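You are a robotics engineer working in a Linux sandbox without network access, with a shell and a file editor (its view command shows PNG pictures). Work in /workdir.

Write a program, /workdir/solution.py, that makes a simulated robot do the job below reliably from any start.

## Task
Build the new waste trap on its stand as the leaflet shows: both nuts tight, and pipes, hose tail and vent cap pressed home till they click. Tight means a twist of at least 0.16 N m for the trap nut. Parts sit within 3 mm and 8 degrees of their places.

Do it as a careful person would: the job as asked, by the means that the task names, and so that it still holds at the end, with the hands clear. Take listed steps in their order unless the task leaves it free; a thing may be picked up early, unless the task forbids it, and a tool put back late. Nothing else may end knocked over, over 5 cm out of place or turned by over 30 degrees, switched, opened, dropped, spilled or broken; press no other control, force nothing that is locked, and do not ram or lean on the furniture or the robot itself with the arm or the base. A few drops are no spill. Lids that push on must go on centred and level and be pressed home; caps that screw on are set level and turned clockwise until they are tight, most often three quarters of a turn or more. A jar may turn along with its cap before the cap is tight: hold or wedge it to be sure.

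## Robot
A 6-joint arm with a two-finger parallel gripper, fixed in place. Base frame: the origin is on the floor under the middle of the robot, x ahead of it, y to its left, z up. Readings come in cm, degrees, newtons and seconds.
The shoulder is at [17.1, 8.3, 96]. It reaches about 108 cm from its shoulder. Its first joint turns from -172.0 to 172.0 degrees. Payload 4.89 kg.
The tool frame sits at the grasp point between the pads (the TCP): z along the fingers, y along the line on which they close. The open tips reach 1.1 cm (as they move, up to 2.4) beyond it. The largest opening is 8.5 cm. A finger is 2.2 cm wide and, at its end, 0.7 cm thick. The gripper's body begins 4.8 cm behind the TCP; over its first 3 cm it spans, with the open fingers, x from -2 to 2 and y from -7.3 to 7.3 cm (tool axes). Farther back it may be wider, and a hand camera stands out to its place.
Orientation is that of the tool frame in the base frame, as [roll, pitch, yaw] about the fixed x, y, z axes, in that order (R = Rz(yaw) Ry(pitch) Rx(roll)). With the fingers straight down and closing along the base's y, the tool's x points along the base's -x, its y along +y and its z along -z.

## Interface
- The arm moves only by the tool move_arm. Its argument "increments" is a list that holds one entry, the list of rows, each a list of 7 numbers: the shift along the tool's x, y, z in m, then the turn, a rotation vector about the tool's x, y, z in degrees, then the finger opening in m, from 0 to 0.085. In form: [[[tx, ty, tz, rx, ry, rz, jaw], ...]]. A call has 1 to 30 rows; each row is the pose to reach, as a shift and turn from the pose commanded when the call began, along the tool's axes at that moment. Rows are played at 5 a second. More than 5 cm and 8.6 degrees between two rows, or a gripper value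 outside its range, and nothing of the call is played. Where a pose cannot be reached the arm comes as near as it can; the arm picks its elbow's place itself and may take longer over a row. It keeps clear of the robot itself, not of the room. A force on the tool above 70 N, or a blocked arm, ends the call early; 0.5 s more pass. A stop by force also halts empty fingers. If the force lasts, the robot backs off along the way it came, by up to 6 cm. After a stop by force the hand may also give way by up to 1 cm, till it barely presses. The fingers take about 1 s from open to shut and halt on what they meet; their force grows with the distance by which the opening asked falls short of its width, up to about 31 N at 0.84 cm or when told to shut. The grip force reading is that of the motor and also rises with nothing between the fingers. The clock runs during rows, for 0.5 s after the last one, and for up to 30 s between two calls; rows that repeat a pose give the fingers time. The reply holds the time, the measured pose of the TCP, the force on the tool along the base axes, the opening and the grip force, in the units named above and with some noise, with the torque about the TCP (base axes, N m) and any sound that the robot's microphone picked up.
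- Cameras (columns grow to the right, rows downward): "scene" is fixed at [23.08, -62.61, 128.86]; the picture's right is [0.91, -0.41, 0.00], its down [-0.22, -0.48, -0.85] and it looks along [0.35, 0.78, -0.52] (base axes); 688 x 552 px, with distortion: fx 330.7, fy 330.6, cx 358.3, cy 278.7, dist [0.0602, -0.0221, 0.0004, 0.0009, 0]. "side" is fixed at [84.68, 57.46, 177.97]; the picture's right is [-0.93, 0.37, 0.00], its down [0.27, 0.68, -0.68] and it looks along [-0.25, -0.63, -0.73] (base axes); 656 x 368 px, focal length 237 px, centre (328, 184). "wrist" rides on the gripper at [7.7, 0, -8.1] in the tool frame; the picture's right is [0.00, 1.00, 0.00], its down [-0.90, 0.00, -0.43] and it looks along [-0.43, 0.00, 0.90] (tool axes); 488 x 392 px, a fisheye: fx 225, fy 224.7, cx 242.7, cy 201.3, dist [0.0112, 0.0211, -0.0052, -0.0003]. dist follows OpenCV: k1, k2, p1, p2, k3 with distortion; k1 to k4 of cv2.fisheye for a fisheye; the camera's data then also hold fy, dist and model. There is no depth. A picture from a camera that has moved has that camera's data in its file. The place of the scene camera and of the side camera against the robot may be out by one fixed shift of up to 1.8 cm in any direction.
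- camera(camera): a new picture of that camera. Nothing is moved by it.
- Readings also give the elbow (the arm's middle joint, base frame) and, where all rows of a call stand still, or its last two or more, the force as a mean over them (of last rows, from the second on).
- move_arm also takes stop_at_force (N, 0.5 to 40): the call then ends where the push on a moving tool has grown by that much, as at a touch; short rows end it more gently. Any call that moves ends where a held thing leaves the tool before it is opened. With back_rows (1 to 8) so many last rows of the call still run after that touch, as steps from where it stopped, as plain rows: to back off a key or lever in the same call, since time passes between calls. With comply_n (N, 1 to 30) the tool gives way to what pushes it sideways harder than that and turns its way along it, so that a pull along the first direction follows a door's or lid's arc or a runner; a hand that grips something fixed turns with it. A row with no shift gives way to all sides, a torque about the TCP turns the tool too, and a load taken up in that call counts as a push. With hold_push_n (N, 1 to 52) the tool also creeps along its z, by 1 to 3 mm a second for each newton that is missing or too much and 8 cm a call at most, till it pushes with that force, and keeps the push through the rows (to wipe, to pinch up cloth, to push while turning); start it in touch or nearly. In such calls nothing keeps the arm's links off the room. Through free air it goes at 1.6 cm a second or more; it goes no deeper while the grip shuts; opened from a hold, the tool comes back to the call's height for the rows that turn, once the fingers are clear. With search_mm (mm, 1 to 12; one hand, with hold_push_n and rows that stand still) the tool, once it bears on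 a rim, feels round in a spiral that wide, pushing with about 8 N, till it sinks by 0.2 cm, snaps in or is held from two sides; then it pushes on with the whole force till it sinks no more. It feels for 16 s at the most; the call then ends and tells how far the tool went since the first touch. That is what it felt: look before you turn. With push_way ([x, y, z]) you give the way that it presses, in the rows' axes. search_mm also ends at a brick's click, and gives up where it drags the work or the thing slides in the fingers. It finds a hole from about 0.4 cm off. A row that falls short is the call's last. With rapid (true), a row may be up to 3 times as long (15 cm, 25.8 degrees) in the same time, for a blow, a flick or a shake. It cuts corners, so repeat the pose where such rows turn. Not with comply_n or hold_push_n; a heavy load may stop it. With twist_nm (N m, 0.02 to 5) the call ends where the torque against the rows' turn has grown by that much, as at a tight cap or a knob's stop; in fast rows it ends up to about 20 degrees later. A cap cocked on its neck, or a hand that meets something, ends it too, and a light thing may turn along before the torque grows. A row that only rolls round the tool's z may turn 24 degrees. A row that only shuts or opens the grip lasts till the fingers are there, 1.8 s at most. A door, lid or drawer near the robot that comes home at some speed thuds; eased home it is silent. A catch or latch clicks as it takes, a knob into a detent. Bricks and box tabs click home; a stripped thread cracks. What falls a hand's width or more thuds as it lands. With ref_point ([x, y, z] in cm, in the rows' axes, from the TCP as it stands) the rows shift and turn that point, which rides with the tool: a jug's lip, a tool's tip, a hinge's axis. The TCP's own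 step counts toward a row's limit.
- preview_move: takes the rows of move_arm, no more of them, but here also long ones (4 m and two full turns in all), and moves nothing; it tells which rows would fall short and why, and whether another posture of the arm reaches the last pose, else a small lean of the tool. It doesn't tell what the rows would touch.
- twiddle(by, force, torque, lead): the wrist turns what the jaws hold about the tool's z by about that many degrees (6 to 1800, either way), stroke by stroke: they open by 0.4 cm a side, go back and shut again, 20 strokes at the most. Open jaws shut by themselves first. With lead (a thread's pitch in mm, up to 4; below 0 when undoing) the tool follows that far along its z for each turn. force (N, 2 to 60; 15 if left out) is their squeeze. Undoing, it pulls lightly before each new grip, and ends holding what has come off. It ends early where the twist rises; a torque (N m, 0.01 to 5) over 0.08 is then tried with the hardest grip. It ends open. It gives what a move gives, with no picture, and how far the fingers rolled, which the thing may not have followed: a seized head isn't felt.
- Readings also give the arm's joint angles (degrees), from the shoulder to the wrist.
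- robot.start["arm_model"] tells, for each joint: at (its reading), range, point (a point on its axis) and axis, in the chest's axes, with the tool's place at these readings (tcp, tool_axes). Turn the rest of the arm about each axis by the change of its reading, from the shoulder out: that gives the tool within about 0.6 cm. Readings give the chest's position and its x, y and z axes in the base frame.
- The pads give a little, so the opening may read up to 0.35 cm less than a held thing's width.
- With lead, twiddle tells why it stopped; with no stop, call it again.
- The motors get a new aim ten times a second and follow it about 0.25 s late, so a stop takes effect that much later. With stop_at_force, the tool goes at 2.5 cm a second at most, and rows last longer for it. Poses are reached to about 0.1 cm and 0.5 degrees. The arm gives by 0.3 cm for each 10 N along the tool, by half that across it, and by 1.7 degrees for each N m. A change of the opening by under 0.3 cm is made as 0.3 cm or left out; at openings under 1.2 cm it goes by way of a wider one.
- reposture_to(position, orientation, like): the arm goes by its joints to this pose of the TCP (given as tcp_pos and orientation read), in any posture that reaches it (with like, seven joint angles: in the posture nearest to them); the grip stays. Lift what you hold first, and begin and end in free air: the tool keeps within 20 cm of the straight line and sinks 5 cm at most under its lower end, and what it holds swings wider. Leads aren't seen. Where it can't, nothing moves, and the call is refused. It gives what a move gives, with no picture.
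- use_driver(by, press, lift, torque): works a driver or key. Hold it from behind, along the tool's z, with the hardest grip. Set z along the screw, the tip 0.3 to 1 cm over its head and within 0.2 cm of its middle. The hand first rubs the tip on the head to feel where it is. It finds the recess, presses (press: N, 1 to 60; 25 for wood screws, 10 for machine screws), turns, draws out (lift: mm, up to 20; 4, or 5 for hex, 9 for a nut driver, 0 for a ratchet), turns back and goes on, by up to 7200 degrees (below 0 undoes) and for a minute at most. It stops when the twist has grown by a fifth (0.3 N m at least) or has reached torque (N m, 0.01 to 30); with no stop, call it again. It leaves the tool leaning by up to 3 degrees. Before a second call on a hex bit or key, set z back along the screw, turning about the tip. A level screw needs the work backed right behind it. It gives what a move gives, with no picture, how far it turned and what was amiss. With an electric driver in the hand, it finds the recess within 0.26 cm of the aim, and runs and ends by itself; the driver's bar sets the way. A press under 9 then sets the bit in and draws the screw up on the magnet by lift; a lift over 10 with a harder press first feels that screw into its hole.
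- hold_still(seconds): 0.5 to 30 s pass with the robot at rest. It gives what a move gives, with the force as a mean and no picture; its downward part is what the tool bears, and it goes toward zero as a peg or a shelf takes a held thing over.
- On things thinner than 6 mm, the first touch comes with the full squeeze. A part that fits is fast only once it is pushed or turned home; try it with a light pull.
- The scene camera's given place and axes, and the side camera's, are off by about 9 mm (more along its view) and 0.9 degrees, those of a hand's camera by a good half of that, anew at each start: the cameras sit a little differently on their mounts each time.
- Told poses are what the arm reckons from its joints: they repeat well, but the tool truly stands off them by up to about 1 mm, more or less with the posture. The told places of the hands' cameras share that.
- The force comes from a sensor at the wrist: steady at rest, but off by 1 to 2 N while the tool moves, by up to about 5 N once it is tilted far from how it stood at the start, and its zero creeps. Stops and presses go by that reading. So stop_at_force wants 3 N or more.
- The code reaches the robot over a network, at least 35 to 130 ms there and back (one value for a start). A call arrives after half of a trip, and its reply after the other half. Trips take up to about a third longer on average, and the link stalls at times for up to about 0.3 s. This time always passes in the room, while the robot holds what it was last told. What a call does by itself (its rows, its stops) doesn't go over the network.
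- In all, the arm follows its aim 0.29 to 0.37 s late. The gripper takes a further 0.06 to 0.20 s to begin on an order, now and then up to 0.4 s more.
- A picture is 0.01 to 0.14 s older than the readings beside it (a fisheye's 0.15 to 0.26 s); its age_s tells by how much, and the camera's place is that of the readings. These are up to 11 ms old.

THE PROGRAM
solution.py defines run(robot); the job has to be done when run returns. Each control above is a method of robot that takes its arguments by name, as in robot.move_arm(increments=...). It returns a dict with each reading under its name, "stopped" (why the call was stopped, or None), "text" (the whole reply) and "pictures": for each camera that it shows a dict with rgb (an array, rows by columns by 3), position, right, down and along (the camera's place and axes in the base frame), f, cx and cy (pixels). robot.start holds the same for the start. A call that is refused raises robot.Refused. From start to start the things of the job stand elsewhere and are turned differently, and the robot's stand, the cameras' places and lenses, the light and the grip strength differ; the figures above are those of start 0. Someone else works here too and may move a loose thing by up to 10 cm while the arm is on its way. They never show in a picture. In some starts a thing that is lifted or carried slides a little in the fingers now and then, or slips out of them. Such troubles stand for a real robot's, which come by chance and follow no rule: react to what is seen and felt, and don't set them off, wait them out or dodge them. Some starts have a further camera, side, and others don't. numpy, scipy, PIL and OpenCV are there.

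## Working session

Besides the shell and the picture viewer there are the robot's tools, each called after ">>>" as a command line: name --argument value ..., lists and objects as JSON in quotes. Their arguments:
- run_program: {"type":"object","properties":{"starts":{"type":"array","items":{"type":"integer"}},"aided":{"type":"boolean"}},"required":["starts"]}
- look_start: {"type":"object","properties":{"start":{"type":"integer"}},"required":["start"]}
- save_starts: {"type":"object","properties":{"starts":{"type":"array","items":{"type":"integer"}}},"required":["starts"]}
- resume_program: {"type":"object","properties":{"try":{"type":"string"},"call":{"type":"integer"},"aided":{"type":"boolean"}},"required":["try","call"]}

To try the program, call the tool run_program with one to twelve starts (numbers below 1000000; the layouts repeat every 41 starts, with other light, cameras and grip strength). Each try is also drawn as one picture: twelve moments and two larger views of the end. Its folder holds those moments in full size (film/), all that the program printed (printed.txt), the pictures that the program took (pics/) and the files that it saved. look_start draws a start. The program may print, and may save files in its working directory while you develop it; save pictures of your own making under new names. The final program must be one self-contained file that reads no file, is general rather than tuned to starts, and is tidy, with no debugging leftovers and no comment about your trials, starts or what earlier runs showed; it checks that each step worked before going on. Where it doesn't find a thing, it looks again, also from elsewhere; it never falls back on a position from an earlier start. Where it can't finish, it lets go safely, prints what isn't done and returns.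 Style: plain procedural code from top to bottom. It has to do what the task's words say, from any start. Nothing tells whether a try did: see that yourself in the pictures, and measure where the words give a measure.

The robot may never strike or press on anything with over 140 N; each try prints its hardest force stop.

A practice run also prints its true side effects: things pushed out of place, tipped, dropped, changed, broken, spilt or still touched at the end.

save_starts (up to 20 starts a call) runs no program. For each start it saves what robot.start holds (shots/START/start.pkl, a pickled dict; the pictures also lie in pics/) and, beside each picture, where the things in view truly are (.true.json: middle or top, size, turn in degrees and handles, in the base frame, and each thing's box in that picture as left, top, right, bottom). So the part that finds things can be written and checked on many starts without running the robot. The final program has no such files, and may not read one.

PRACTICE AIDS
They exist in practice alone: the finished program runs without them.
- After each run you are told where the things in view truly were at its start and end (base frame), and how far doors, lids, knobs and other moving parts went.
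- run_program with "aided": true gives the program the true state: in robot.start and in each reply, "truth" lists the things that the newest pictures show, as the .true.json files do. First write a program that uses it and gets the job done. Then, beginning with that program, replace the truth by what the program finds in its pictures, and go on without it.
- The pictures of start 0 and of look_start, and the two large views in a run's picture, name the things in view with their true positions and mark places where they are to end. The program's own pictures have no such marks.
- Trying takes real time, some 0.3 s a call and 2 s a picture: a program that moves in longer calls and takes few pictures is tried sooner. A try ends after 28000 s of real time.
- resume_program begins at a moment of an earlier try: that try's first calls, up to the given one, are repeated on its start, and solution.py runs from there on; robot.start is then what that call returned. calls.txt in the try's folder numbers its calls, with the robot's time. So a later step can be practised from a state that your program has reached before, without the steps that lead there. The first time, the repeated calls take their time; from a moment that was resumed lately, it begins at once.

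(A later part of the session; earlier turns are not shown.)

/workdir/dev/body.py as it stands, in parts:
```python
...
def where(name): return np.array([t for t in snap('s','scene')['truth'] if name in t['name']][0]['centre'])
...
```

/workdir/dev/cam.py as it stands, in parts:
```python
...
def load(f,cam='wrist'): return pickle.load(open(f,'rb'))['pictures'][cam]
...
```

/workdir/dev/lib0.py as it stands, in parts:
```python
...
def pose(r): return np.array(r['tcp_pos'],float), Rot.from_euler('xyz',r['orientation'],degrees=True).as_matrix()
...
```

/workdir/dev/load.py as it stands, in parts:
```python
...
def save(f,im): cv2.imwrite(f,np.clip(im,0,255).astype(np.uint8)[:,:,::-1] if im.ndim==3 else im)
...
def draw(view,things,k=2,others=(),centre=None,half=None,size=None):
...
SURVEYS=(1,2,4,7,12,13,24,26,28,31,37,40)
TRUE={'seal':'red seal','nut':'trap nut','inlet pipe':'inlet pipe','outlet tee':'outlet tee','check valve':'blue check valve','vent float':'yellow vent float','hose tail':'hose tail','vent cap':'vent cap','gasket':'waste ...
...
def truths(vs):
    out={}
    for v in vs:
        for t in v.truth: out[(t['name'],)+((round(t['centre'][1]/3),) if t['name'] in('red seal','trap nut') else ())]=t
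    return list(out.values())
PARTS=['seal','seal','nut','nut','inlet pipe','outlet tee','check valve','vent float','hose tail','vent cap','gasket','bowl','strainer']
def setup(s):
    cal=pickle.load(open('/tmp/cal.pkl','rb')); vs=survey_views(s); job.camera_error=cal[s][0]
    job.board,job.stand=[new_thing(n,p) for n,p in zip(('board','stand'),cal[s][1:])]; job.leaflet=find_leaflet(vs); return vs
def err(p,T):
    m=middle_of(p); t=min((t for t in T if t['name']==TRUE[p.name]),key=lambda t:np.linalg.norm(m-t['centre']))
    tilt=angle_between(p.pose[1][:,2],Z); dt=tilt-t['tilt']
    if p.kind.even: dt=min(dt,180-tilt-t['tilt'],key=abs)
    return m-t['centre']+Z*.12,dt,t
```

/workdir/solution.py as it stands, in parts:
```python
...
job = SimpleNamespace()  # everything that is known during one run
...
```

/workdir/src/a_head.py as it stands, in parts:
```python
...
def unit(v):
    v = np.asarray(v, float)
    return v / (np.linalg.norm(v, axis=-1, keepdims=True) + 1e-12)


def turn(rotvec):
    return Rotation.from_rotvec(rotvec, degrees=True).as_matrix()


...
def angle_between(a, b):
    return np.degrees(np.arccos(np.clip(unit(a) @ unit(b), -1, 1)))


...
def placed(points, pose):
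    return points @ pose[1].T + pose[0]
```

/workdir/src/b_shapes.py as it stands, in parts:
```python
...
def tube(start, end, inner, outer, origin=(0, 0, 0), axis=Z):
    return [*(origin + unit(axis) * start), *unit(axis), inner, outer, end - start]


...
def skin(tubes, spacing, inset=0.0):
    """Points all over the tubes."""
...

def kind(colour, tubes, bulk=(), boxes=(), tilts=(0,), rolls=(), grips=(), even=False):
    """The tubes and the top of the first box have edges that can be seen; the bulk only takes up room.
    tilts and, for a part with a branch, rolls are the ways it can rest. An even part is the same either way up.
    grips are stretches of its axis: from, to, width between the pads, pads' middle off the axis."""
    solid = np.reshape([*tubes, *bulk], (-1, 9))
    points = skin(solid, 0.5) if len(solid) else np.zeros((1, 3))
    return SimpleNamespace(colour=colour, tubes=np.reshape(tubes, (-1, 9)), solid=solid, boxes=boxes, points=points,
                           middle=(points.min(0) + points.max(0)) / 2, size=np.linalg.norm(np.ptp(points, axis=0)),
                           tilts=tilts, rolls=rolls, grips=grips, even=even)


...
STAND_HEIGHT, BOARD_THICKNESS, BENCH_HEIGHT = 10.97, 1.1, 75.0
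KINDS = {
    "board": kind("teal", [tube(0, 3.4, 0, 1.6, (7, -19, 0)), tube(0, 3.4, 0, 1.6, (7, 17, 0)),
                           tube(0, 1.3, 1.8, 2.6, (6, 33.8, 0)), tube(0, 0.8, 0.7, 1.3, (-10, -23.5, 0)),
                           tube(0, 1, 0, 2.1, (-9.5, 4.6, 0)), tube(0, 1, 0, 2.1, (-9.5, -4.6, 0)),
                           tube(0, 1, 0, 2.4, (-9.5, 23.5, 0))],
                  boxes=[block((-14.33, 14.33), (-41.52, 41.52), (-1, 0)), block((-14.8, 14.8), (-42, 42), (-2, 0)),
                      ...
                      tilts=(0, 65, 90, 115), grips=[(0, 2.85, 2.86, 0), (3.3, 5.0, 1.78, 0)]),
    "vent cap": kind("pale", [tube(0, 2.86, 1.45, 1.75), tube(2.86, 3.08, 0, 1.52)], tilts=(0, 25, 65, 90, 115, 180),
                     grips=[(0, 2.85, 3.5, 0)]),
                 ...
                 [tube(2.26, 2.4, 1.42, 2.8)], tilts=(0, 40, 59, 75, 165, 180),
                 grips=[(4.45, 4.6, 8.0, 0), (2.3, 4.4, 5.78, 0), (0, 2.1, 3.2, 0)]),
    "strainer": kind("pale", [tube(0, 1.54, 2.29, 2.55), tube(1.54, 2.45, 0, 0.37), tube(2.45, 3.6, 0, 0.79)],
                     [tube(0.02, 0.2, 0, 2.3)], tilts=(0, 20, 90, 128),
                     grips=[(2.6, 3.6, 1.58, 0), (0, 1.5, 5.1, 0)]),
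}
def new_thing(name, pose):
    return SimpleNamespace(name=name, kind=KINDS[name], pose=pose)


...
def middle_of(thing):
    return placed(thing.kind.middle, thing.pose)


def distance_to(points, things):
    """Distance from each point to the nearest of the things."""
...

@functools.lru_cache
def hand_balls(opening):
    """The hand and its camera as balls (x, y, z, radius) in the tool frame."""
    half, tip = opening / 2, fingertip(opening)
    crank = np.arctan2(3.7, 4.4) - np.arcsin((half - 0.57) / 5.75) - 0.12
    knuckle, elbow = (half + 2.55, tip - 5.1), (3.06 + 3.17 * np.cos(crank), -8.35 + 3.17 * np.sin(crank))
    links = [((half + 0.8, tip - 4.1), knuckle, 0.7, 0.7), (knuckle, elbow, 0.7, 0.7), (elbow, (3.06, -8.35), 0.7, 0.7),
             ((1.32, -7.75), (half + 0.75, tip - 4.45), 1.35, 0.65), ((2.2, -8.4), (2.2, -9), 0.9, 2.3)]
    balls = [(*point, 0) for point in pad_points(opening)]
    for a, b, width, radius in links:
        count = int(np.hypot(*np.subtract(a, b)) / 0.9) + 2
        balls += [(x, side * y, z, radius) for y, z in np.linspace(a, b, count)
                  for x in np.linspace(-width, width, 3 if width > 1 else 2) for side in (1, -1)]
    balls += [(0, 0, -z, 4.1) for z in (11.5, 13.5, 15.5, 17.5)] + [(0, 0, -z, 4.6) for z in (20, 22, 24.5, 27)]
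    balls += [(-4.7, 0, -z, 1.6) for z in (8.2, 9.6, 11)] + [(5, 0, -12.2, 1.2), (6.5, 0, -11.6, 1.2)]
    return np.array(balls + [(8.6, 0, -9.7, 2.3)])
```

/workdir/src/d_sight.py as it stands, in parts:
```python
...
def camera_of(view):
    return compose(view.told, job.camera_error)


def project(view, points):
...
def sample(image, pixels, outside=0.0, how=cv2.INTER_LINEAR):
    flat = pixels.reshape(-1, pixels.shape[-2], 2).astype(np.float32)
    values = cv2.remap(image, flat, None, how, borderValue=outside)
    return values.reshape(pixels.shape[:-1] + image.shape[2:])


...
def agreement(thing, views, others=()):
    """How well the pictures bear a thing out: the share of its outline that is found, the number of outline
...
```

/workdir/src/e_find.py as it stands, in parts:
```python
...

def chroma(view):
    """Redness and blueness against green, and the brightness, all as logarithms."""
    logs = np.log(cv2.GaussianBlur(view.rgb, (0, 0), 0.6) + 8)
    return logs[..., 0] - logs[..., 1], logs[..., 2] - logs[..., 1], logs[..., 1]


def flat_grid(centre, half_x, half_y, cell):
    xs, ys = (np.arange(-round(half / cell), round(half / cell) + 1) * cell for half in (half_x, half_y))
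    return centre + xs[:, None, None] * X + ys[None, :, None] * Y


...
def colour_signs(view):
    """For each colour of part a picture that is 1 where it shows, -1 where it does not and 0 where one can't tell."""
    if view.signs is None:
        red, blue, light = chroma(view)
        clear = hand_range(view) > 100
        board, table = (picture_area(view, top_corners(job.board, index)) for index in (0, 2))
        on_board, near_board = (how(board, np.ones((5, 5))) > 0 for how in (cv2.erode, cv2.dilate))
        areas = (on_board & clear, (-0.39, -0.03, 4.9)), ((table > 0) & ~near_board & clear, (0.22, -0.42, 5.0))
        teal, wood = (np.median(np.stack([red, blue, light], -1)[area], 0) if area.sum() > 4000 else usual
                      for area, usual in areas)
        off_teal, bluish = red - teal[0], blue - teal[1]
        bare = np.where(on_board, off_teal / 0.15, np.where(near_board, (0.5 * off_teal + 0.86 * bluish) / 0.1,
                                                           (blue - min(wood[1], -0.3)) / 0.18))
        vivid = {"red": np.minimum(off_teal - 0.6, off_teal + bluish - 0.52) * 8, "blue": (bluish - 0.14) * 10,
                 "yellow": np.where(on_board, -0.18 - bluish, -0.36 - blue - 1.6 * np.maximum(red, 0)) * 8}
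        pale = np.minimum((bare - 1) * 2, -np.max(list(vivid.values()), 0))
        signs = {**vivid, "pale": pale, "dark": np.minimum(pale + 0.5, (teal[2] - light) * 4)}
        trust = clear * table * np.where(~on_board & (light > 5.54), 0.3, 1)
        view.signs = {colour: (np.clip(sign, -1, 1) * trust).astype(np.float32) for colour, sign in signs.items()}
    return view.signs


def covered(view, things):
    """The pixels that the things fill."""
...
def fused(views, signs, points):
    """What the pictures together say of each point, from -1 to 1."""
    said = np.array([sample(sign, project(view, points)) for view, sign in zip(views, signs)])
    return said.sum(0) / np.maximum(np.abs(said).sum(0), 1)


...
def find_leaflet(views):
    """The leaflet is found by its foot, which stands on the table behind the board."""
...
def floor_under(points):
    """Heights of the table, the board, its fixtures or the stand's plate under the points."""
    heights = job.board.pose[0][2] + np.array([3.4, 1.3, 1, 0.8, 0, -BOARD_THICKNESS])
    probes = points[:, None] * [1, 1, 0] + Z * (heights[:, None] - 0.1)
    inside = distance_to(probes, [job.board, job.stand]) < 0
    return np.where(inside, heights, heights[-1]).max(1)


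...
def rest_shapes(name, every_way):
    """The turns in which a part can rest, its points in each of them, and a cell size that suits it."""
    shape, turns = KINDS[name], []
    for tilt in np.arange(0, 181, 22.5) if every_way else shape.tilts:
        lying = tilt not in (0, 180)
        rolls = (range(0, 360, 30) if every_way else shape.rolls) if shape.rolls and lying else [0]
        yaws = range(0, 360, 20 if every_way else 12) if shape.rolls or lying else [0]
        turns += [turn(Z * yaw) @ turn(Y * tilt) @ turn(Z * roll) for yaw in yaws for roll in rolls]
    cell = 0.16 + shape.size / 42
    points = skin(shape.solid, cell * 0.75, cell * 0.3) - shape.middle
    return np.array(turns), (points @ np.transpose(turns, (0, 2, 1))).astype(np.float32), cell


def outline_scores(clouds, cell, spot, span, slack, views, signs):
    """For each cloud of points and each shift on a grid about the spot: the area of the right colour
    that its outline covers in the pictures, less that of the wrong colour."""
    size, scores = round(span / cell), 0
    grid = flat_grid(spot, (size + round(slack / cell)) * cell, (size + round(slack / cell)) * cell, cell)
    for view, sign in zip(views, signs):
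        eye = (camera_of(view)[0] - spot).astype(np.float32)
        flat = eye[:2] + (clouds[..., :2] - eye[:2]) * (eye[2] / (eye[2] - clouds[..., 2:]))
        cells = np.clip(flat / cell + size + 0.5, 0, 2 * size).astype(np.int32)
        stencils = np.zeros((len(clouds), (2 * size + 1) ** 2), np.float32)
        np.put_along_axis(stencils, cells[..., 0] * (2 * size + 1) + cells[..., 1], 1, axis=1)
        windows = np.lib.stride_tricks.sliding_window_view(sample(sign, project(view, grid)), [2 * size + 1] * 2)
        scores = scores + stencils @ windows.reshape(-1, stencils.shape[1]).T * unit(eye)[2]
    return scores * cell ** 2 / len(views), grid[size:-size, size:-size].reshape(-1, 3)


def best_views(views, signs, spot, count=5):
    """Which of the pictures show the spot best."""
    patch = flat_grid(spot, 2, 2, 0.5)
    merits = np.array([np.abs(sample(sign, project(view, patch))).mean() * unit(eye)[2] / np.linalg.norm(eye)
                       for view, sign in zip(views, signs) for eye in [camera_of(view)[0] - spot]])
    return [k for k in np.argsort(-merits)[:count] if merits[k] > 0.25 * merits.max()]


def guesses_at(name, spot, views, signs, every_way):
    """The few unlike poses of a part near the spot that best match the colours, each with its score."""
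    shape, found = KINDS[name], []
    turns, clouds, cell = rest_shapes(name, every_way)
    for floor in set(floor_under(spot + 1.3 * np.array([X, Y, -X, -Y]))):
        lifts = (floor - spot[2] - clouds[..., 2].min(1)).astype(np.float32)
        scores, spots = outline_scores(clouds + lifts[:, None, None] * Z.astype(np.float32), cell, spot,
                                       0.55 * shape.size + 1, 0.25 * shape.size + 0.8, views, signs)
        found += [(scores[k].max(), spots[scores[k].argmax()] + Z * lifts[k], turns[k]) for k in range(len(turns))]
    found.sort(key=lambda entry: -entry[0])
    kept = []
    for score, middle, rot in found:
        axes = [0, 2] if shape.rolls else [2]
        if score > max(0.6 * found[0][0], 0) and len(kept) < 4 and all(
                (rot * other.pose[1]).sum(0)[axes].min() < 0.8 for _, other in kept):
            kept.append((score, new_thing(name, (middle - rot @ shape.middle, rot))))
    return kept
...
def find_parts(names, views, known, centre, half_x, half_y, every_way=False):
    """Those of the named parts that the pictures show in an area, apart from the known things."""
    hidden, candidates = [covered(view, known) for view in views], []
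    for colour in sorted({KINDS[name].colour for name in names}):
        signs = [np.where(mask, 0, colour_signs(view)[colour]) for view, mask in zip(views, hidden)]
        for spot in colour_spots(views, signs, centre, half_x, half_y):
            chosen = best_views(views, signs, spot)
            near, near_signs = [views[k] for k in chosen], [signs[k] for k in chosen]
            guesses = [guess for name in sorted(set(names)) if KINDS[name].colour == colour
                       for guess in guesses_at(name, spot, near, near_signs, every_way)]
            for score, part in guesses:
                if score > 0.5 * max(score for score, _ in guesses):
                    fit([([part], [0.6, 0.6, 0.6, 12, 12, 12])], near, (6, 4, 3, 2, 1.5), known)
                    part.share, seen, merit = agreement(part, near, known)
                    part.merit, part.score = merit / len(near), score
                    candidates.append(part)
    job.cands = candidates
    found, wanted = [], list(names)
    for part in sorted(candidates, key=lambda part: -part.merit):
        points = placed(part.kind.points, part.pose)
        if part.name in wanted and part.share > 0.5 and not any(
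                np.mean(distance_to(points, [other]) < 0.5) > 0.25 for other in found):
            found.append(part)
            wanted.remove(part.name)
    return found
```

View /tmp/m.png

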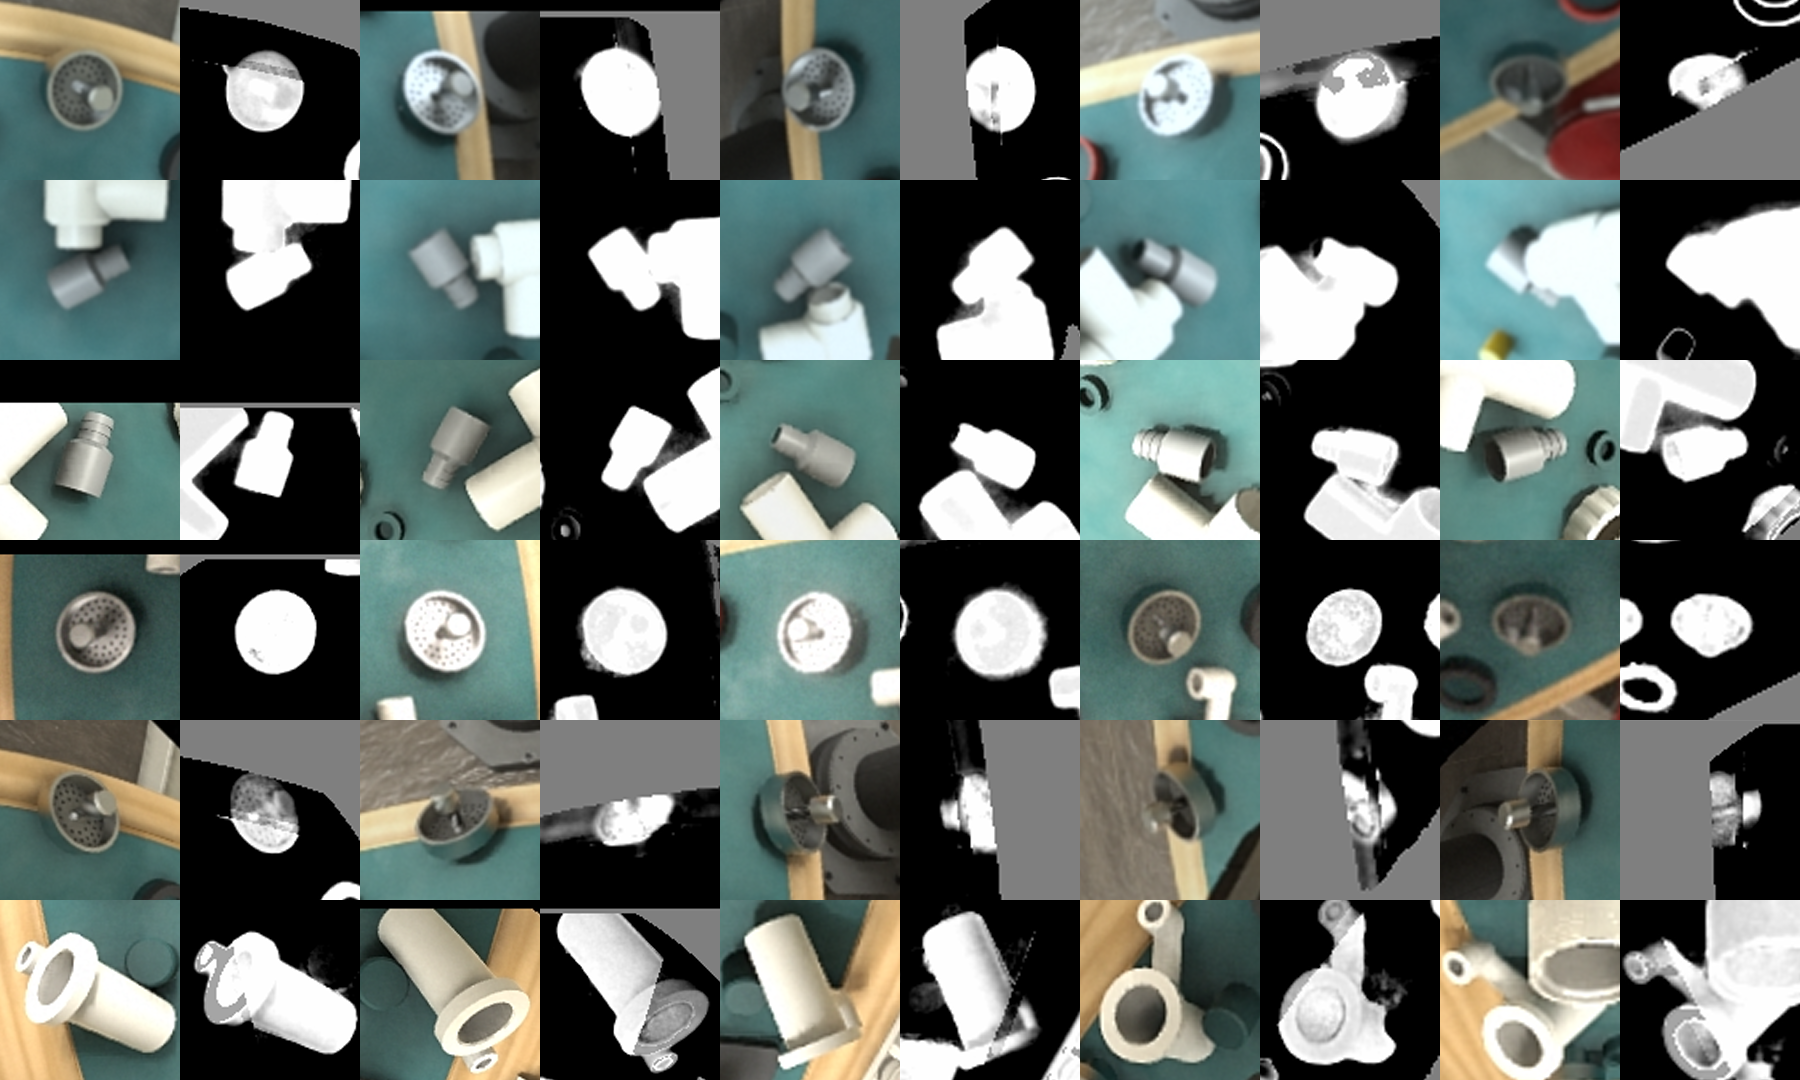

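```bash
cd /workdir; python3 - <<'E'
s=open('src/e_find.py').read()
a=s.index('@functools.lru_cache\ndef rest_shapes'); b=s.index('def outline_scores')
s=s[:a]+'''@functools.lru_cache
def rest_shapes(name, every_way):
    """The turns in which a part can rest; for each, the height of its middle and its points; and a cell size."""
    shape, turns = KINDS[name], []
    for tilt in np.arange(0, 181, 22.5) if every_way else shape.tilts:
        lying = tilt not in (0, 180)
        rolls = (range(0, 360, 30) if every_way else shape.rolls) if shape.rolls and lying else [0]
        yaws = range(0, 360, 20 if every_way else 12) if shape.rolls or lying else [0]
        turns += [turn(Z * yaw) @ turn(Y * tilt) @ turn(Z * roll) for yaw in yaws for roll in rolls]
    turns, cell = np.array(turns), 0.16 + shape.size / 42
    heights = -((shape.points - shape.middle) @ turns[:, 2].T).min(0)
    points = skin(shape.coloured, cell * 0.75, cell * 0.3) - shape.middle
    return turns, heights, (points @ turns.transpose(0, 2, 1)).astype(np.float32), cell


'''+s[b:]
a=s.index('def outline_scores')
s=s[:a]+'''def outline_scores(clouds, cell, spot, span, slack, views, signs):
    """For each cloud of points and each shift on a grid about the spot: the area of the right colour that its
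    outline covers in the pictures, less that of the wrong colour. Also the outlines' areas and the grid."""
    size, scores, areas = round(span / cell), 0, 0
    grid = flat_grid(spot, (size + round(slack / cell)) * cell, (size + round(slack / cell)) * cell, cell)
    for view, sign in zip(views, signs):
        eye = (camera_of(view)[0] - spot).astype(np.float32)
        flat = eye[:2] + (clouds[..., :2] - eye[:2]) * (eye[2] / (eye[2] - clouds[..., 2:]))
        cells = np.clip(flat / cell + size + 0.5, 0, 2 * size).astype(np.int32)
        stencils = np.zeros((len(clouds), (2 * size + 1) ** 2), np.float32)
        np.put_along_axis(stencils, cells[..., 0] * (2 * size + 1) + cells[..., 1], unit(eye)[2] * cell ** 2, axis=1)
        windows = np.lib.stride_tricks.sliding_window_view(sample(sign, project(view, grid)), [2 * size + 1] * 2)
        scores, areas = scores + stencils @ windows.reshape(-1, stencils.shape[1]).T, areas + stencils.sum(1)
    return scores / len(views), areas / len(views), grid[size:-size, size:-size].reshape(-1, 3)


def best_views(views, signs, spot, count=5):
    """Which of the pictures show the spot best."""
    patch = flat_grid(spot, 2, 2, 0.5)
    merits = np.array([np.abs(sample(sign, project(view, patch))).mean() * unit(eye)[2] / np.linalg.norm(eye)
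                       for view, sign in zip(views, signs) for eye in [camera_of(view)[0] - spot]])
    return [k for k in np.argsort(-merits)[:count] if merits[k] >= 0.25 * merits.max()]


def guesses_at(name, spot, views, signs, every_way):
    """The few unlike poses of a part near the spot that best match the colours, each with its score."""
    shape, ranked, kept = KINDS[name], [], []
    turns, heights, clouds, cell = rest_shapes(name, every_way)
    for floor in set(floor_under(spot + 1.3 * np.array([X, Y, -X, -Y]))):
        lifts = (floor + heights - spot[2])[:, None] * Z
        scores, areas, spots = outline_scores(clouds + lifts[:, None].astype(np.float32), cell, spot,
                                              0.55 * shape.size + 1, 0.25 * shape.size + 1, views, signs)
        ranked += zip(scores.max(1), areas, spots[scores.argmax(1)] + lifts, turns)
    ranked.sort(key=lambda entry: -entry[0])
    for score, area, middle, rot in ranked:
        axes, flat = [0, 2] if shape.rolls else [2], abs(rot[2, 2]) > 0.999
        unlike = all((rot * other.pose[1]).sum(0)[axes].min() < 0.85 for other in kept)
        if score > max(0.5 * ranked[0][0], 0.1 * area) and (flat and not shape.rolls or unlike and len(kept) < 4):
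            kept.append(new_thing(name, (middle - rot @ shape.middle, rot)))
            kept[-1].score, kept[-1].fill = score, score / area
    return kept


def stands_flat(part):
    return abs(part.pose[1][2, 2]) > 0.99995


def settle(part, views, others, reaches=(6, 4, 3, 2, 1.5)):
    """Fits a resting part to the pictures and rates it. One that stands flat stays so."""
    leeway = [0.6, 0.6, 1e-4, 1e-3, 1e-3, 12] if stands_flat(part) else [0.6, 0.6, 0.6, 12, 12, 12]
    fit([([part], leeway)], views, reaches, others)
    part.share, _, merit = agreement(part, views, others)
    gap = distance_to(placed(part.kind.points, part.pose), others).min()
    part.merit = merit / len(views) * (1.2 if stands_flat(part) else 1) * np.clip(2 - abs(gap) / 0.3, 0, 1)


def colour_strength(views, signs, grid):
    """How strongly the pictures agree that something of the colour stands at each point of the grid."""
    return np.max([cv2.GaussianBlur(np.maximum(fused(views, signs, grid + Z * z) - 0.2, 0), (0, 0), 3)
                   for z in (-1.3, 0, 1.3)], 0)


def find_parts(names, views, known, centre, half_x, half_y):
    """Those of the named parts that the pictures show in an area, apart from the known things."""
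    found, wanted, hidden = [], list(names), [covered(view, known) for view in views]
    grid = flat_grid(centre * [1, 1, 0] + Z * (job.board.pose[0][2] + 1.3), half_x, half_y, 0.3)
    for every_way, (colour, least) in itertools.product((False, True), FAINTEST.items()):
        untried = np.ones(grid.shape[:2], bool)
        while any(KINDS[name].colour == colour for name in wanted):
            signs = [np.where(mask, 0, colour_signs(view)[colour]) for view, mask in zip(views, hidden)]
            strength = colour_strength(views, signs, grid) * untried
            if strength.max() < least:
                break
            spot = grid.reshape(-1, 3)[strength.argmax()]
            untried &= np.linalg.norm(grid - spot, axis=2) > 2.5
            near, near_signs = zip(*[(views[k], signs[k]) for k in best_views(views, signs, spot)])
            guesses = [guess for name in sorted(set(wanted)) if KINDS[name].colour == colour
                       for guess in guesses_at(name, spot, near, near_signs, every_way)]
            guesses = [part for part in guesses if part.score > 0.55 * max(guess.score for guess in guesses)]
            for part in guesses:
                settle(part, near, known + found)
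            part = max(guesses, key=lambda part: part.merit, default=None)
            job.cands.append((spot, guesses))
            if part and part.share > 0.6 and part.merit > 6:
                found.append(part)
                wanted.remove(part.name)
                hidden = [mask | covered(view, [part]) for view, mask in zip(views, hidden)]
    return found
'''
s=s.replace('''def chroma(view):''','''FAINTEST = {"red": 0.03, "blue": 0.04, "yellow": 0.08, "dark": 0.15, "pale": 0.15}


def chroma(view):''')
open('src/e_find.py','w').write(s)
s=open('src/b_shapes.py').read()
s=s.replace("grips=(), even=False):","grips=(), even=False, coloured=()):")
s=s.replace("tilts=tilts, rolls=rolls, grips=grips, even=even)","coloured=np.array(coloured or solid), tilts=tilts, rolls=rolls, grips=grips, even=even)")
s=s.replace("grips=[(2.6, 3.6, 1.58, 0), (0, 1.5, 5.1, 0)])","grips=[(2.6, 3.6, 1.58, 0), (0, 1.5, 5.1, 0)],\n                     coloured=[tube(1.3, 1.54, 0, 2.55), tube(2.45, 3.6, 0, 0.79)])")
s=s.replace("tilts=(0, 25, 65, 90, 115, 180)","tilts=(0, 25, 65, 90, 115)")
open('src/b_shapes.py','w').write(s)
E
cat > /tmp/t.py <<'E'
exec(open('/workdir/dev/load.py').read())
res={}
for s in [int(a) for a in sys.argv[1:]] or SURVEYS:
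    vs=setup(s); T=truths(vs); t=time.time(); job.cands=[]
    F=find_parts(PARTS,vs,[job.board,job.stand,job.leaflet],job.board.pose[0]+X*4,23,47); res[s]=(F,job.cands)
    miss=list(PARTS); line=''
    for p in F:
        miss.remove(p.name); e,dt,tt=err(p,T)
        if np.linalg.norm(e)>.25 or abs(dt)>4: line+=f'\n    {p.name} {e} dt {dt:.0f} (tilt {tt["tilt"]}) share {p.share:.2f} merit {p.merit:.0f} sc {p.score:.1f} fill {p.fill:.2f}'
    print(s,'t %.0f'%(time.time()-t),'spots',len(job.cands),sum(len(g) for _,g in job.cands),'min share %.2f merit %.0f fill %.2f'%(min(p.share for p in F),min(p.merit for p in F),min(p.fill for p in F)),'MISS',miss,line,flush=True)
    pickle.dump(res[s],open(f'/tmp/det{s}.pkl','wb'))
E
export OMP_NUM_THREADS=1; python3 /tmp/t.py 1 2 4 7 12 13 > /tmp/o1 & python3 /tmp/t.py 24 26 28 31 37 40 > /tmp/o2; wait; cat /tmp/o1 /tmp/o2
```

```text
1 t 7 spots 17 91 min share 0.61 merit 11 fill 0.31 MISS [] 
    seal [ 0.24  0.05 -0.17] dt 7 (tilt 0) share 0.64 merit 13 sc 2.2 fill 0.31
    vent float [ 0.16 -0.13 -0.16] dt 0 (tilt 0) share 0.76 merit 16 sc 4.3 fill 0.88
    outlet tee [ 0.11 -0.22  0.09] dt -0 (tilt 90) share 0.84 merit 45 sc 55.7 fill 0.93
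2 t 6 spots 14 76 min share 0.79 merit 15 fill 0.33 MISS [] 
4 t 11 spots 34 155 min share 0.78 merit 17 fill 0.15 MISS ['nut'] 
7 t 6 spots 13 80 min share 0.61 merit 13 fill 0.18 MISS [] 
    check valve [ 0.06 -0.25 -0.07] dt 0 (tilt 0) share 0.85 merit 13 sc 1.9 fill 0.69
12 t 6 spots 14 87 min share 0.73 merit 8 fill 0.24 MISS [] 
    check valve [-0.    0.04  0.09] dt -14 (tilt 90) share 0.80 merit 8 sc 0.6 fill 0.24
    strainer [-0.18 -0.08 -0.31] dt -0 (tilt 26) share 0.75 merit 41 sc 4.2 fill 0.28
13 t 4 spots 14 79 min share 0.80 merit 16 fill 0.42 MISS [] 
24 t 6 spots 13 81 min share 0.70 merit 14 fill 0.39 MISS [] 
26 t 6 spots 13 86 min share 0.71 merit 16 fill 0.23 MISS [] 
    inlet pipe [0.55 2.34 1.41] dt 0 (tilt 43) share 0.71 merit 38 sc 15.1 fill 0.23
28 t 6 spots 18 83 min share 0.61 merit 13 fill 0.38 MISS [] 
    seal [-0.19  0.16 -0.15] dt 0 (tilt 0) share 0.61 merit 18 sc 5.6 fill 0.77
    seal [ 0.04 -0.07  0.01] dt 9 (tilt 0) share 0.71 merit 22 sc 2.8 fill 0.38
    vent float [-0.08 -0.05 -0.25] dt 0 (tilt 0) share 0.82 merit 18 sc 4.0 fill 0.83
    hose tail [-0.03 -0.   -0.3 ] dt 1 (tilt 113) share 0.73 merit 18 sc 6.4 fill 0.55
31 t 5 spots 13 73 min share 0.62 merit 11 fill 0.50 MISS [] 
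37 t 8 spots 23 107 min share 0.62 merit 8 fill 0.16 MISS ['strainer'] 
    gasket [ 0.32  8.66 -0.07] dt 17 (tilt 0) share 0.65 merit 17 sc 2.2 fill 0.16
    vent cap [ 0.32  0.06 -0.61] dt -24 (tilt 24) share 0.69 merit 8 sc 6.3 fill 0.49
    hose tail [0.12 0.06 0.02] dt 8 (tilt 117) share 0.69 merit 15 sc 3.6 fill 0.31
40 t 6 spots 24 86 min share 0.66 merit 12 fill 0.56 MISS ['bowl'] 
    vent float [-0.17 -0.03  0.11] dt 5 (tilt 90) share 0.73 merit 12 sc 3.5 fill 0.69
```

```bash
cd /workdir; cat > /tmp/t2.py <<'E'
exec(open('/workdir/dev/load.py').read())
ims=[]
for s,n in ((4,'nut'),(37,'strainer'),(37,'vent cap'),(40,'bowl'),(26,'inlet pipe'),(28,'seal')):
    vs=setup(s); F,C=pickle.load(open(f'/tmp/det{s}.pkl','rb'))
    t=max([t for t in truths(vs) if t['name']==TRUE[n]],key=lambda t:min(np.linalg.norm(middle_of(f)-t['centre'])+9*(f.name!=n) for f in F)); p=np.array(t['centre']); print(s,t)
    G=sorted([g for sp,gs in C if np.linalg.norm(sp-p)<5 for g in gs],key=lambda g:-g.merit-g.share)
    for g in G[:5]: print('    ',g.name,middle_of(g)-p,round(angle_between(g.pose[1][:,2],Z)),np.round([g.share,g.merit,g.score,g.fill,distance_to(placed(g.kind.points,g.pose),[job.board,job.stand]).min()],2))
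    sg=[colour_signs(v)[KINDS[n].colour] for v in vs]; row=[]
    for k in (best_views(vs,sg,p)*2)[:4]:
        v=vs[k]; row.append(draw(v,G[:1],centre=p,half=6,size=220)); v.rgb=np.repeat(sg[k][...,None]*127+127,3,2); row.append(draw(v,[],centre=p,half=6,size=220))
    ims+=row
save('/tmp/m.png',grid(ims,8))
E
python3 /tmp/t2.py
```

```text
4 {'name': 'trap nut', 'centre': [47.6, -14.7, 76.0], 'size': [5.7, 5.7, 2.1], 'yaw': -31.0, 'tilt': 21, 'foot_top_z': [73.6, 78.4]}
     nut [ 0.08  0.03 -0.05] 180 [ 0.54 10.51  5.43  0.26  0.01]
     nut [ 0.08  0.03 -0.05] 180 [ 0.54 10.51  5.43  0.26  0.01]
     nut [ 0.09  0.03 -0.05] 180 [ 0.54 10.18  5.46  0.26  0.01]
     nut [ 0.09  0.03 -0.05] 180 [ 0.54 10.18  5.46  0.26  0.01]
     nut [ 0.09  0.03 -0.05] 180 [0.54 9.47 5.13 0.25 0.01]
37 {'name': 'basket strainer', 'centre': [68.4, 33.1, 77.0], 'size': [5.1, 5.1, 3.8], 'yaw': -145.0, 'tilt': 0, 'foot_top_z': [75.1, 78.9]}
     gasket [ 0.02  0.06 -0.69] 17 [ 0.65 16.97  2.16  0.16  0.28]
     gasket [-0.14  0.26 -0.87] 17 [ 0.62 10.28  2.75  0.21  0.09]
37 {'name': 'vent cap', 'centre': [93.5, -27.6, 76.1], 'size': [3.5, 3.5, 3.1], 'yaw': 55.0, 'tilt': 24, 'foot_top_z': [73.7, 78.5]}
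     vent cap [ 0.32  0.06 -0.73] 0 [ 0.69  8.49  6.33  0.49 -0.33]
     vent cap [-0.04 -0.02 -0.36] 93 [ 0.6   8.19  5.94  0.49 -0.26]
     vent cap [-0.37  0.06  0.37] 0 [0.67 7.51 5.85 0.42 0.02]
     vent cap [ 0.02  0.07 -0.22] 102 [ 0.72  7.    6.48  0.5  -0.4 ]
     vent cap [-0.16  0.08 -0.23] 86 [ 0.71  1.84  6.48  0.5  -0.51]
40 {'name': 'waste bowl', 'centre': [97.1, 50.0, 76.5], 'size': [8.0, 8.0, 4.6], 'yaw': -20.0, 'tilt': 59, 'foot_top_z': [71.1, 81.9]}
26 {'name': 'inlet pipe', 'centre': [88.8, 14.0, 77.9], 'size': [9.9, 5.2, 8.6], 'yaw': 145.0, 'tilt': 43, 'foot_top_z': [71.0, 84.7]}
     inlet pipe [0.55 2.34 1.29] 43 [ 0.71 38.48 15.11  0.23 -0.13]
     inlet pipe [-3.09 -0.58  1.23] 43 [ 0.63 24.28 15.43  0.23 -0.13]
     nut [-1.91  1.84 -0.84] 79 [ 0.46 -0.   15.95  0.73 -0.95]
     nut [-2.    1.87 -0.49] 103 [ 0.43 -0.   15.9   0.73 -0.62]
     hose tail [-2.08  2.39  0.35] 54 [ 0.41 -0.   11.75  0.79  0.6 ]
28 {'name': 'red seal', 'centre': [73.1, 6.4, 76.5], 'size': [4.4, 4.4, 0.9], 'yaw': -90.0, 'tilt': 0, 'foot_top_z': [76.1, 77.0]}
     seal [-0.08  0.04 -0.27] 0 [ 0.53 24.76  5.78  0.79 -0.02]
     seal [-0.19  0.16 -0.27] 0 [ 0.61 17.85  5.63  0.77 -0.02]
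```

View /tmp/m.png

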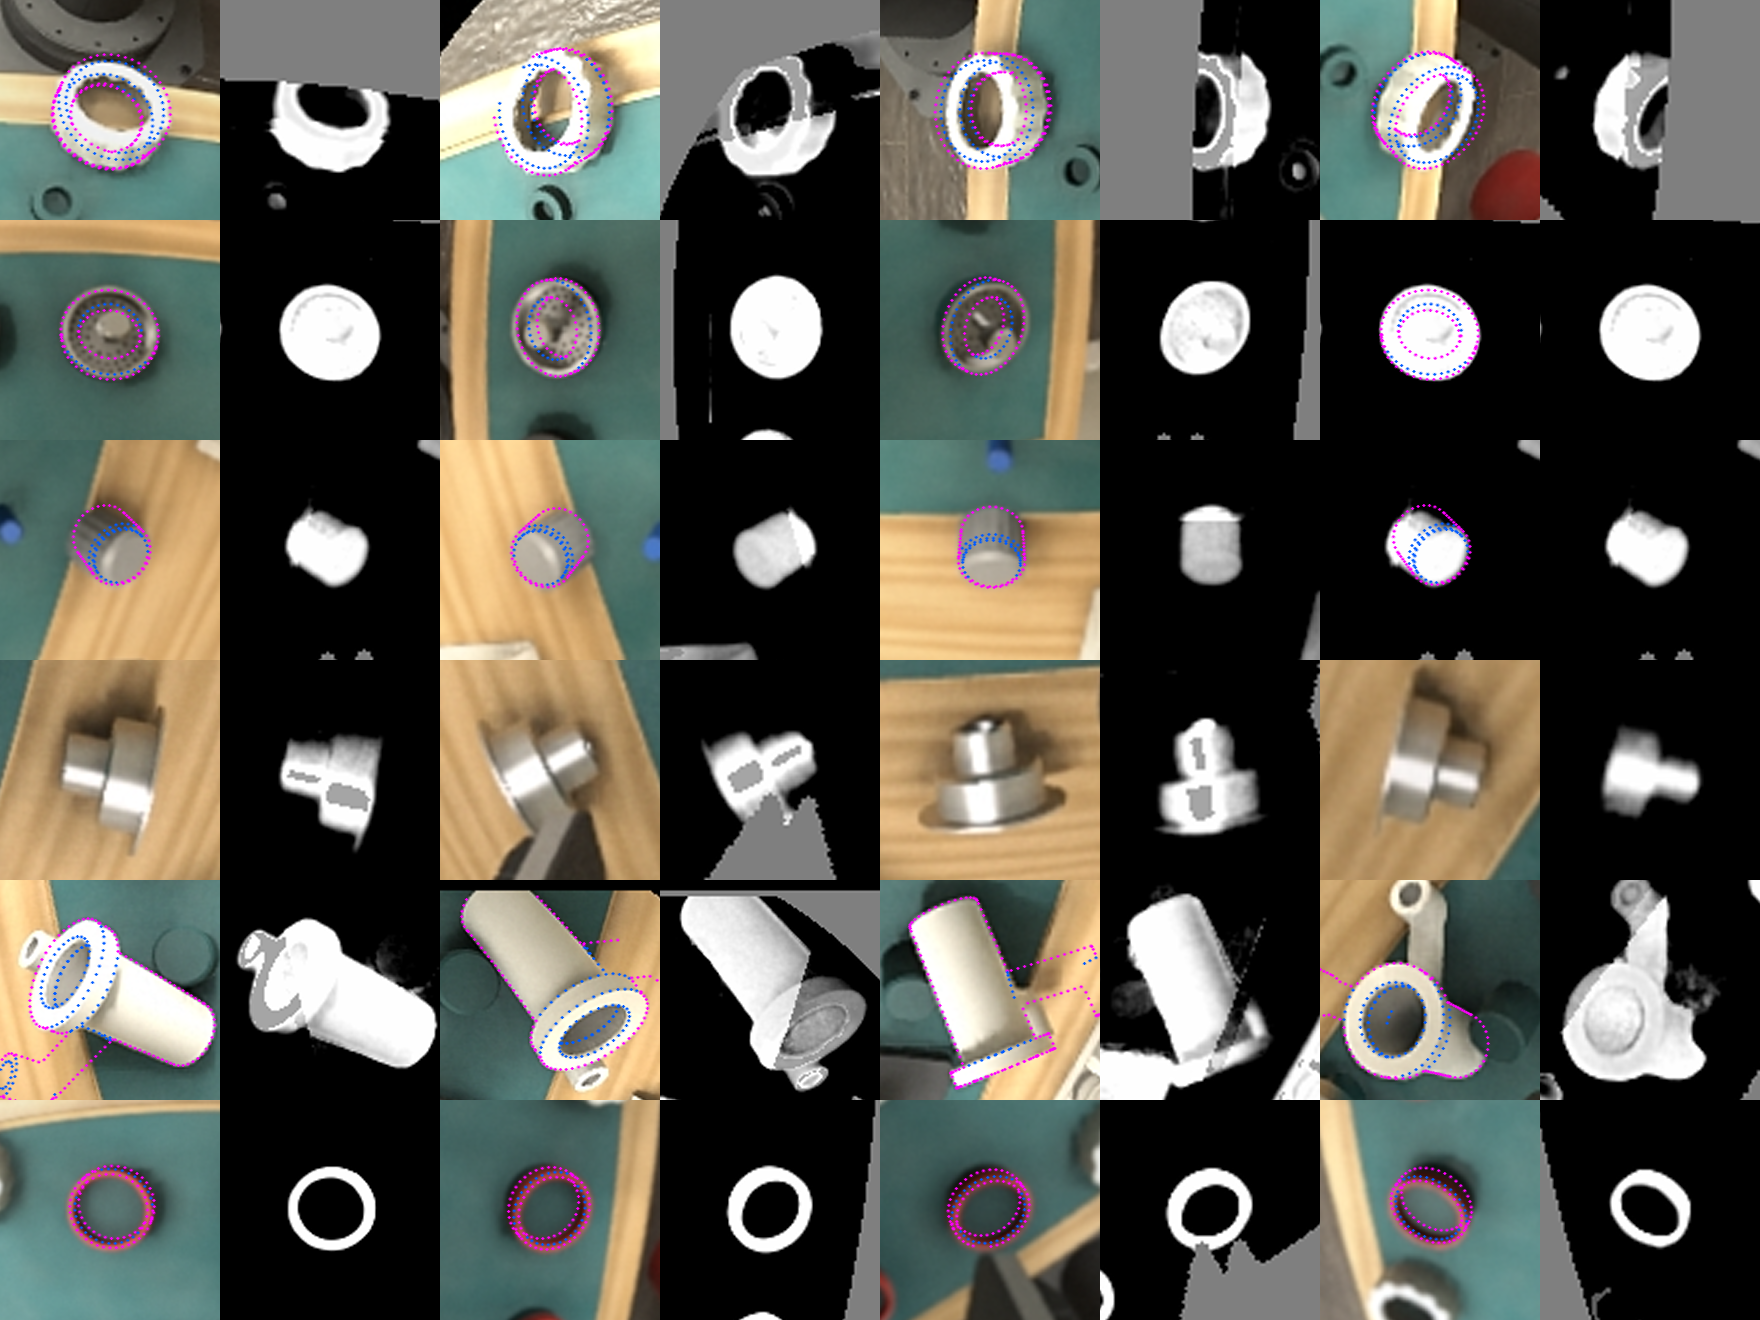

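```bash
cd /workdir; python3 - <<'E'
s=open('src/e_find.py').read()
s=s.replace('''FAINTEST = {"red": 0.03, "blue": 0.04, "yellow": 0.08, "dark": 0.15, "pale": 0.15}''','''FAINTEST = {"red": 0.03, "blue": 0.04, "yellow": 0.08, "plain": 0.15}''')
s=s.replace('''        pale = np.minimum((bare - 1) * 2, -np.max(list(vivid.values()), 0))
        signs = {**vivid, "pale": pale, "dark": np.minimum(pale + 0.5, (teal[2] - light) * 4)}
''','''        signs = {**vivid, "plain": np.minimum((bare - 1) * 2, -np.max(list(vivid.values()), 0))}
''').replace('"pale"','"plain"')
s=s.replace('''    turns, heights, clouds, cell = rest_shapes(name, every_way)
''','''    turns, heights, clouds, cell = rest_shapes(name, every_way)
    signs = [np.maximum(sign, -0.35) for sign in signs] if shape.shiny else signs
''').replace('shape.coloured','shape.solid')
a=s.index('    for score, area, middle, rot in ranked'); b=s.index('def stands_flat')
s=s[:a]+'''    for score, area, middle, rot in ranked:
        if score < max(0.5 * ranked[0][0], 0.1 * area):
            continue
        part = new_thing(name, (middle - rot @ shape.middle, rot))
        part.score, part.fill = score, score / area
        rivals = [other.pose[1] for other in kept if stands_flat(other) == stands_flat(part)]
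        if len(rivals) < 4 and all((rot * rival).sum(0)[[0, 2] if shape.rolls else [2]].min() < 0.85 for rival in rivals):
            kept.append(part)
    return kept


'''+s[b:]
s=s.replace("if part and part.share > 0.6 and part.merit > 6:","if part and part.merit > 6 and (part.share > 0.55 if every_way else part.share > 0.72 and part.fill > 0.3):")
s=s.replace("for guess in guesses_at(name, spot, near, near_signs, every_way)]","for wide in {False, every_way} for guess in guesses_at(name, spot, near, near_signs, wide)]")
open('src/e_find.py','w').write(s)
s=open('src/b_shapes.py').read()
s=s.replace('"pale"','"plain"').replace('"dark"','"plain"').replace("coloured=()","shiny=False").replace("coloured=np.array(coloured or solid), tilts=tilts, rolls=rolls, grips=grips, even=even","tilts=tilts, rolls=rolls, grips=grips, even=even, shiny=shiny")
s=s.replace(",\n                     coloured=[tube(1.3, 1.54, 0, 2.55), tube(2.45, 3.6, 0, 0.79)])",", shiny=True)").replace("(0, 2.1, 3.2, 0)])","(0, 2.1, 3.2, 0)], shiny=True)")
open('src/b_shapes.py','w').write(s)
s=open('dev/load.py').read()
s=s.replace("job.leaflet=find_leaflet(vs); return vs","job.board.pose[0][2]=job.stand.pose[0][2]-STAND_HEIGHT; job.leaflet=find_leaflet(vs); return vs")
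open('dev/load.py','w').write(s)
E
cat > /tmp/r.sh <<'E'
export OMP_NUM_THREADS=1; python3 $1 1 2 4 7 12 13 > /tmp/o1 2>&1 & python3 $1 24 26 28 31 37 40 > /tmp/o2 2>&1; wait; cat /tmp/o1 /tmp/o2
E
sh /tmp/r.sh /tmp/t.py
```

```text
1 t 11 spots 35 208 min share 0.55 merit 13 fill 0.53 MISS [] 
    outlet tee [ 0.11 -0.22  0.09] dt -0 (tilt 90) share 0.83 merit 45 sc 55.5 fill 0.93
2 t 7 spots 14 122 min share 0.79 merit 15 fill 0.33 MISS [] 
4 t 7 spots 16 139 min share 0.78 merit 17 fill 0.15 MISS [] 
7 t 8 spots 22 127 min share 0.66 merit 12 fill 0.16 MISS [] 
    seal [ 0.2  -0.09 -0.04] dt 7 (tilt 0) share 0.73 merit 23 sc 2.4 fill 0.34
    hose tail [-0.09 -0.21  0.46] dt -18 (tilt 81) share 0.66 merit 12 sc 1.9 fill 0.16
12 t 10 spots 21 199 min share 0.75 merit 12 fill 0.43 MISS ['strainer'] 
13 t 6 spots 13 106 min share 0.80 merit 16 fill 0.42 MISS [] 
24 t 6 spots 14 116 min share 0.74 merit 14 fill 0.39 MISS [] 
26 t 14 spots 23 208 min share 0.74 merit 16 fill 0.48 MISS [] 
28 t 9 spots 32 169 min share 0.58 merit 13 fill 0.52 MISS [] 
    hose tail [-0.04 -0.   -0.3 ] dt 1 (tilt 113) share 0.74 merit 19 sc 6.5 fill 0.55
31 t 9 spots 30 160 min share 0.59 merit 12 fill 0.36 MISS [] 
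    seal [-0.09  0.13 -0.13] dt 13 (tilt 0) share 0.76 merit 14 sc 2.5 fill 0.36
37 t 6 spots 18 112 min share 0.73 merit 15 fill 0.31 MISS [] 
    seal [ 0.11  0.14 -0.07] dt 12 (tilt 0) share 0.75 merit 16 sc 2.4 fill 0.34
40 t 15 spots 27 283 min share 0.66 merit 11 fill 0.18 MISS [] 
    vent float [-0.18 -0.02  0.12] dt 5 (tilt 90) share 0.72 merit 11 sc 3.5 fill 0.69
```

```bash
cd /workdir; python3 - <<'E'
s=open('src/e_find.py').read()
s=s.replace('''    gap = distance_to(placed(part.kind.points, part.pose), others).min()
    part.merit = merit / len(views) * (1.2 if stands_flat(part) else 1) * np.clip(2 - abs(gap) / 0.3, 0, 1)
''','''    points = placed(part.kind.points, part.pose)
    gaps = distance_to(points, others)
    footing = cv2.convexHull(points[gaps < gaps.min() + 0.2, :2].astype(np.float32))
    steady = cv2.pointPolygonTest(footing, tuple(middle_of(part)[:2]), True) > -0.3
    likely = (1.3 if stands_flat(part) else 1) * (1 if steady else 0.7) * np.clip(2 - abs(gaps.min()) / 0.35, 0, 1)
    part.merit = likely * merit / len(views)
''')
s=s.replace("part.score > 0.55 * max","part.score > 0.45 * max")
s=s.replace("(part.share > 0.55 if every_way else part.share > 0.72 and part.fill > 0.3)","(part.share > 0.5 if every_way else part.share > 0.72 and part.fill > 0.3)")
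open('src/e_find.py','w').write(s)
E
sh /tmp/r.sh /tmp/t.py; sed -i "s/for s,n in (.*:/for s,n in ((12,'strainer'),(7,'hose tail'),(28,'hose tail')):/" /tmp/t2.py; python3 /tmp/t2.py
```

```text
1 t 12 spots 35 240 min share 0.55 merit 14 fill 0.53 MISS [] 
    outlet tee [ 0.11 -0.22  0.09] dt -0 (tilt 90) share 0.83 merit 45 sc 55.5 fill 0.93
2 t 7 spots 14 148 min share 0.79 merit 16 fill 0.33 MISS [] 
4 t 7 spots 16 154 min share 0.78 merit 19 fill 0.15 MISS [] 
7 t 7 spots 22 147 min share 0.66 merit 8 fill 0.16 MISS [] 
    seal [ 0.2  -0.09 -0.04] dt 7 (tilt 0) share 0.73 merit 16 sc 2.4 fill 0.34
    hose tail [-0.09 -0.21  0.46] dt -18 (tilt 81) share 0.66 merit 8 sc 1.9 fill 0.16
12 t 9 spots 20 215 min share 0.75 merit 7 fill 0.37 MISS ['strainer'] 
    check valve [-0.07  0.06  0.02] dt -5 (tilt 90) share 0.77 merit 7 sc 1.0 fill 0.37
13 t 5 spots 13 138 min share 0.80 merit 16 fill 0.42 MISS [] 
24 t 7 spots 14 144 min share 0.74 merit 14 fill 0.39 MISS [] 
26 t 13 spots 23 232 min share 0.74 merit 18 fill 0.48 MISS [] 
28 t 8 spots 32 199 min share 0.58 merit 14 fill 0.52 MISS [] 
    hose tail [-0.04 -0.   -0.3 ] dt 1 (tilt 113) share 0.74 merit 19 sc 6.5 fill 0.55
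31 t 9 spots 30 203 min share 0.59 merit 13 fill 0.36 MISS [] 
    seal [-0.09  0.13 -0.13] dt 13 (tilt 0) share 0.76 merit 13 sc 2.5 fill 0.36
37 t 6 spots 19 142 min share 0.65 merit 17 fill 0.31 MISS [] 
40 t 13 spots 27 315 min share 0.66 merit 11 fill 0.18 MISS [] 
    vent float [-0.18 -0.02  0.12] dt 5 (tilt 90) share 0.72 merit 11 sc 3.5 fill 0.69
12 {'name': 'basket strainer', 'centre': [62.3, 15.5, 76.8], 'size': [5.1, 5.1, 3.8], 'yaw': 106.0, 'tilt': 26, 'foot_top_z': [73.6, 79.9]}
     strainer [-0.13 -0.   -0.01] 0 [ 0.48  6.95  4.54  0.22 -0.  ]
     strainer [-0.13 -0.   -0.01] 0 [ 0.48  6.95  4.54  0.22 -0.  ]
     strainer [-0.13 -0.   -0.01] 0 [ 0.48  6.95  4.54  0.22 -0.  ]
     nut [-0.8  -0.11 -0.18] 89 [ 0.35  4.19  3.36  0.16 -0.45]
     nut [-0.79  0.42  0.15] 89 [ 0.46  2.65  3.42  0.15 -0.46]
7 {'name': 'hose tail', 'centre': [61.6, -13.5, 75.8], 'size': [2.9, 2.9, 5.0], 'yaw': 96.0, 'tilt': 81, 'foot_top_z': [73.9, 77.6]}
     hose tail [-0.02 -0.15 -0.25] 81 [ 0.74 28.21  2.26  0.18 -0.03]
     hose tail [-0.09 -0.21  0.34] 63 [0.66 8.41 1.91 0.16 0.08]
     hose tail [-0.1 -0.2  0.4] 62 [0.66 7.05 1.71 0.14 0.11]
     hose tail [-0.1 -0.2  0.4] 62 [0.66 7.05 1.71 0.14 0.11]
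     hose tail [ 0.2  -0.42  0.75] 114 [ 0.53  3.66  2.38  0.17 -0.26]
28 {'name': 'hose tail', 'centre': [99.0, -25.3, 75.8], 'size': [2.9, 2.9, 5.0], 'yaw': 61.0, 'tilt': 113, 'foot_top_z': [72.9, 78.6]}
     hose tail [-0.04 -0.   -0.42] 114 [ 0.74 18.82  6.45  0.55 -0.26]
     hose tail [ 0.01 -0.01 -0.5 ] 114 [ 0.7  14.95  4.47  0.35 -0.34]
     hose tail [-0.68  0.11  0.02] 56 [ 0.61  0.66  5.4   0.45 -0.6 ]
     hose tail [-0.89  0.11  0.54] 0 [ 0.44 -0.23  5.04  0.45 -0.63]
     hose tail [-0.1   0.15  0.43] 66 [ 0.49 -0.47  5.22  0.39 -0.38]
```

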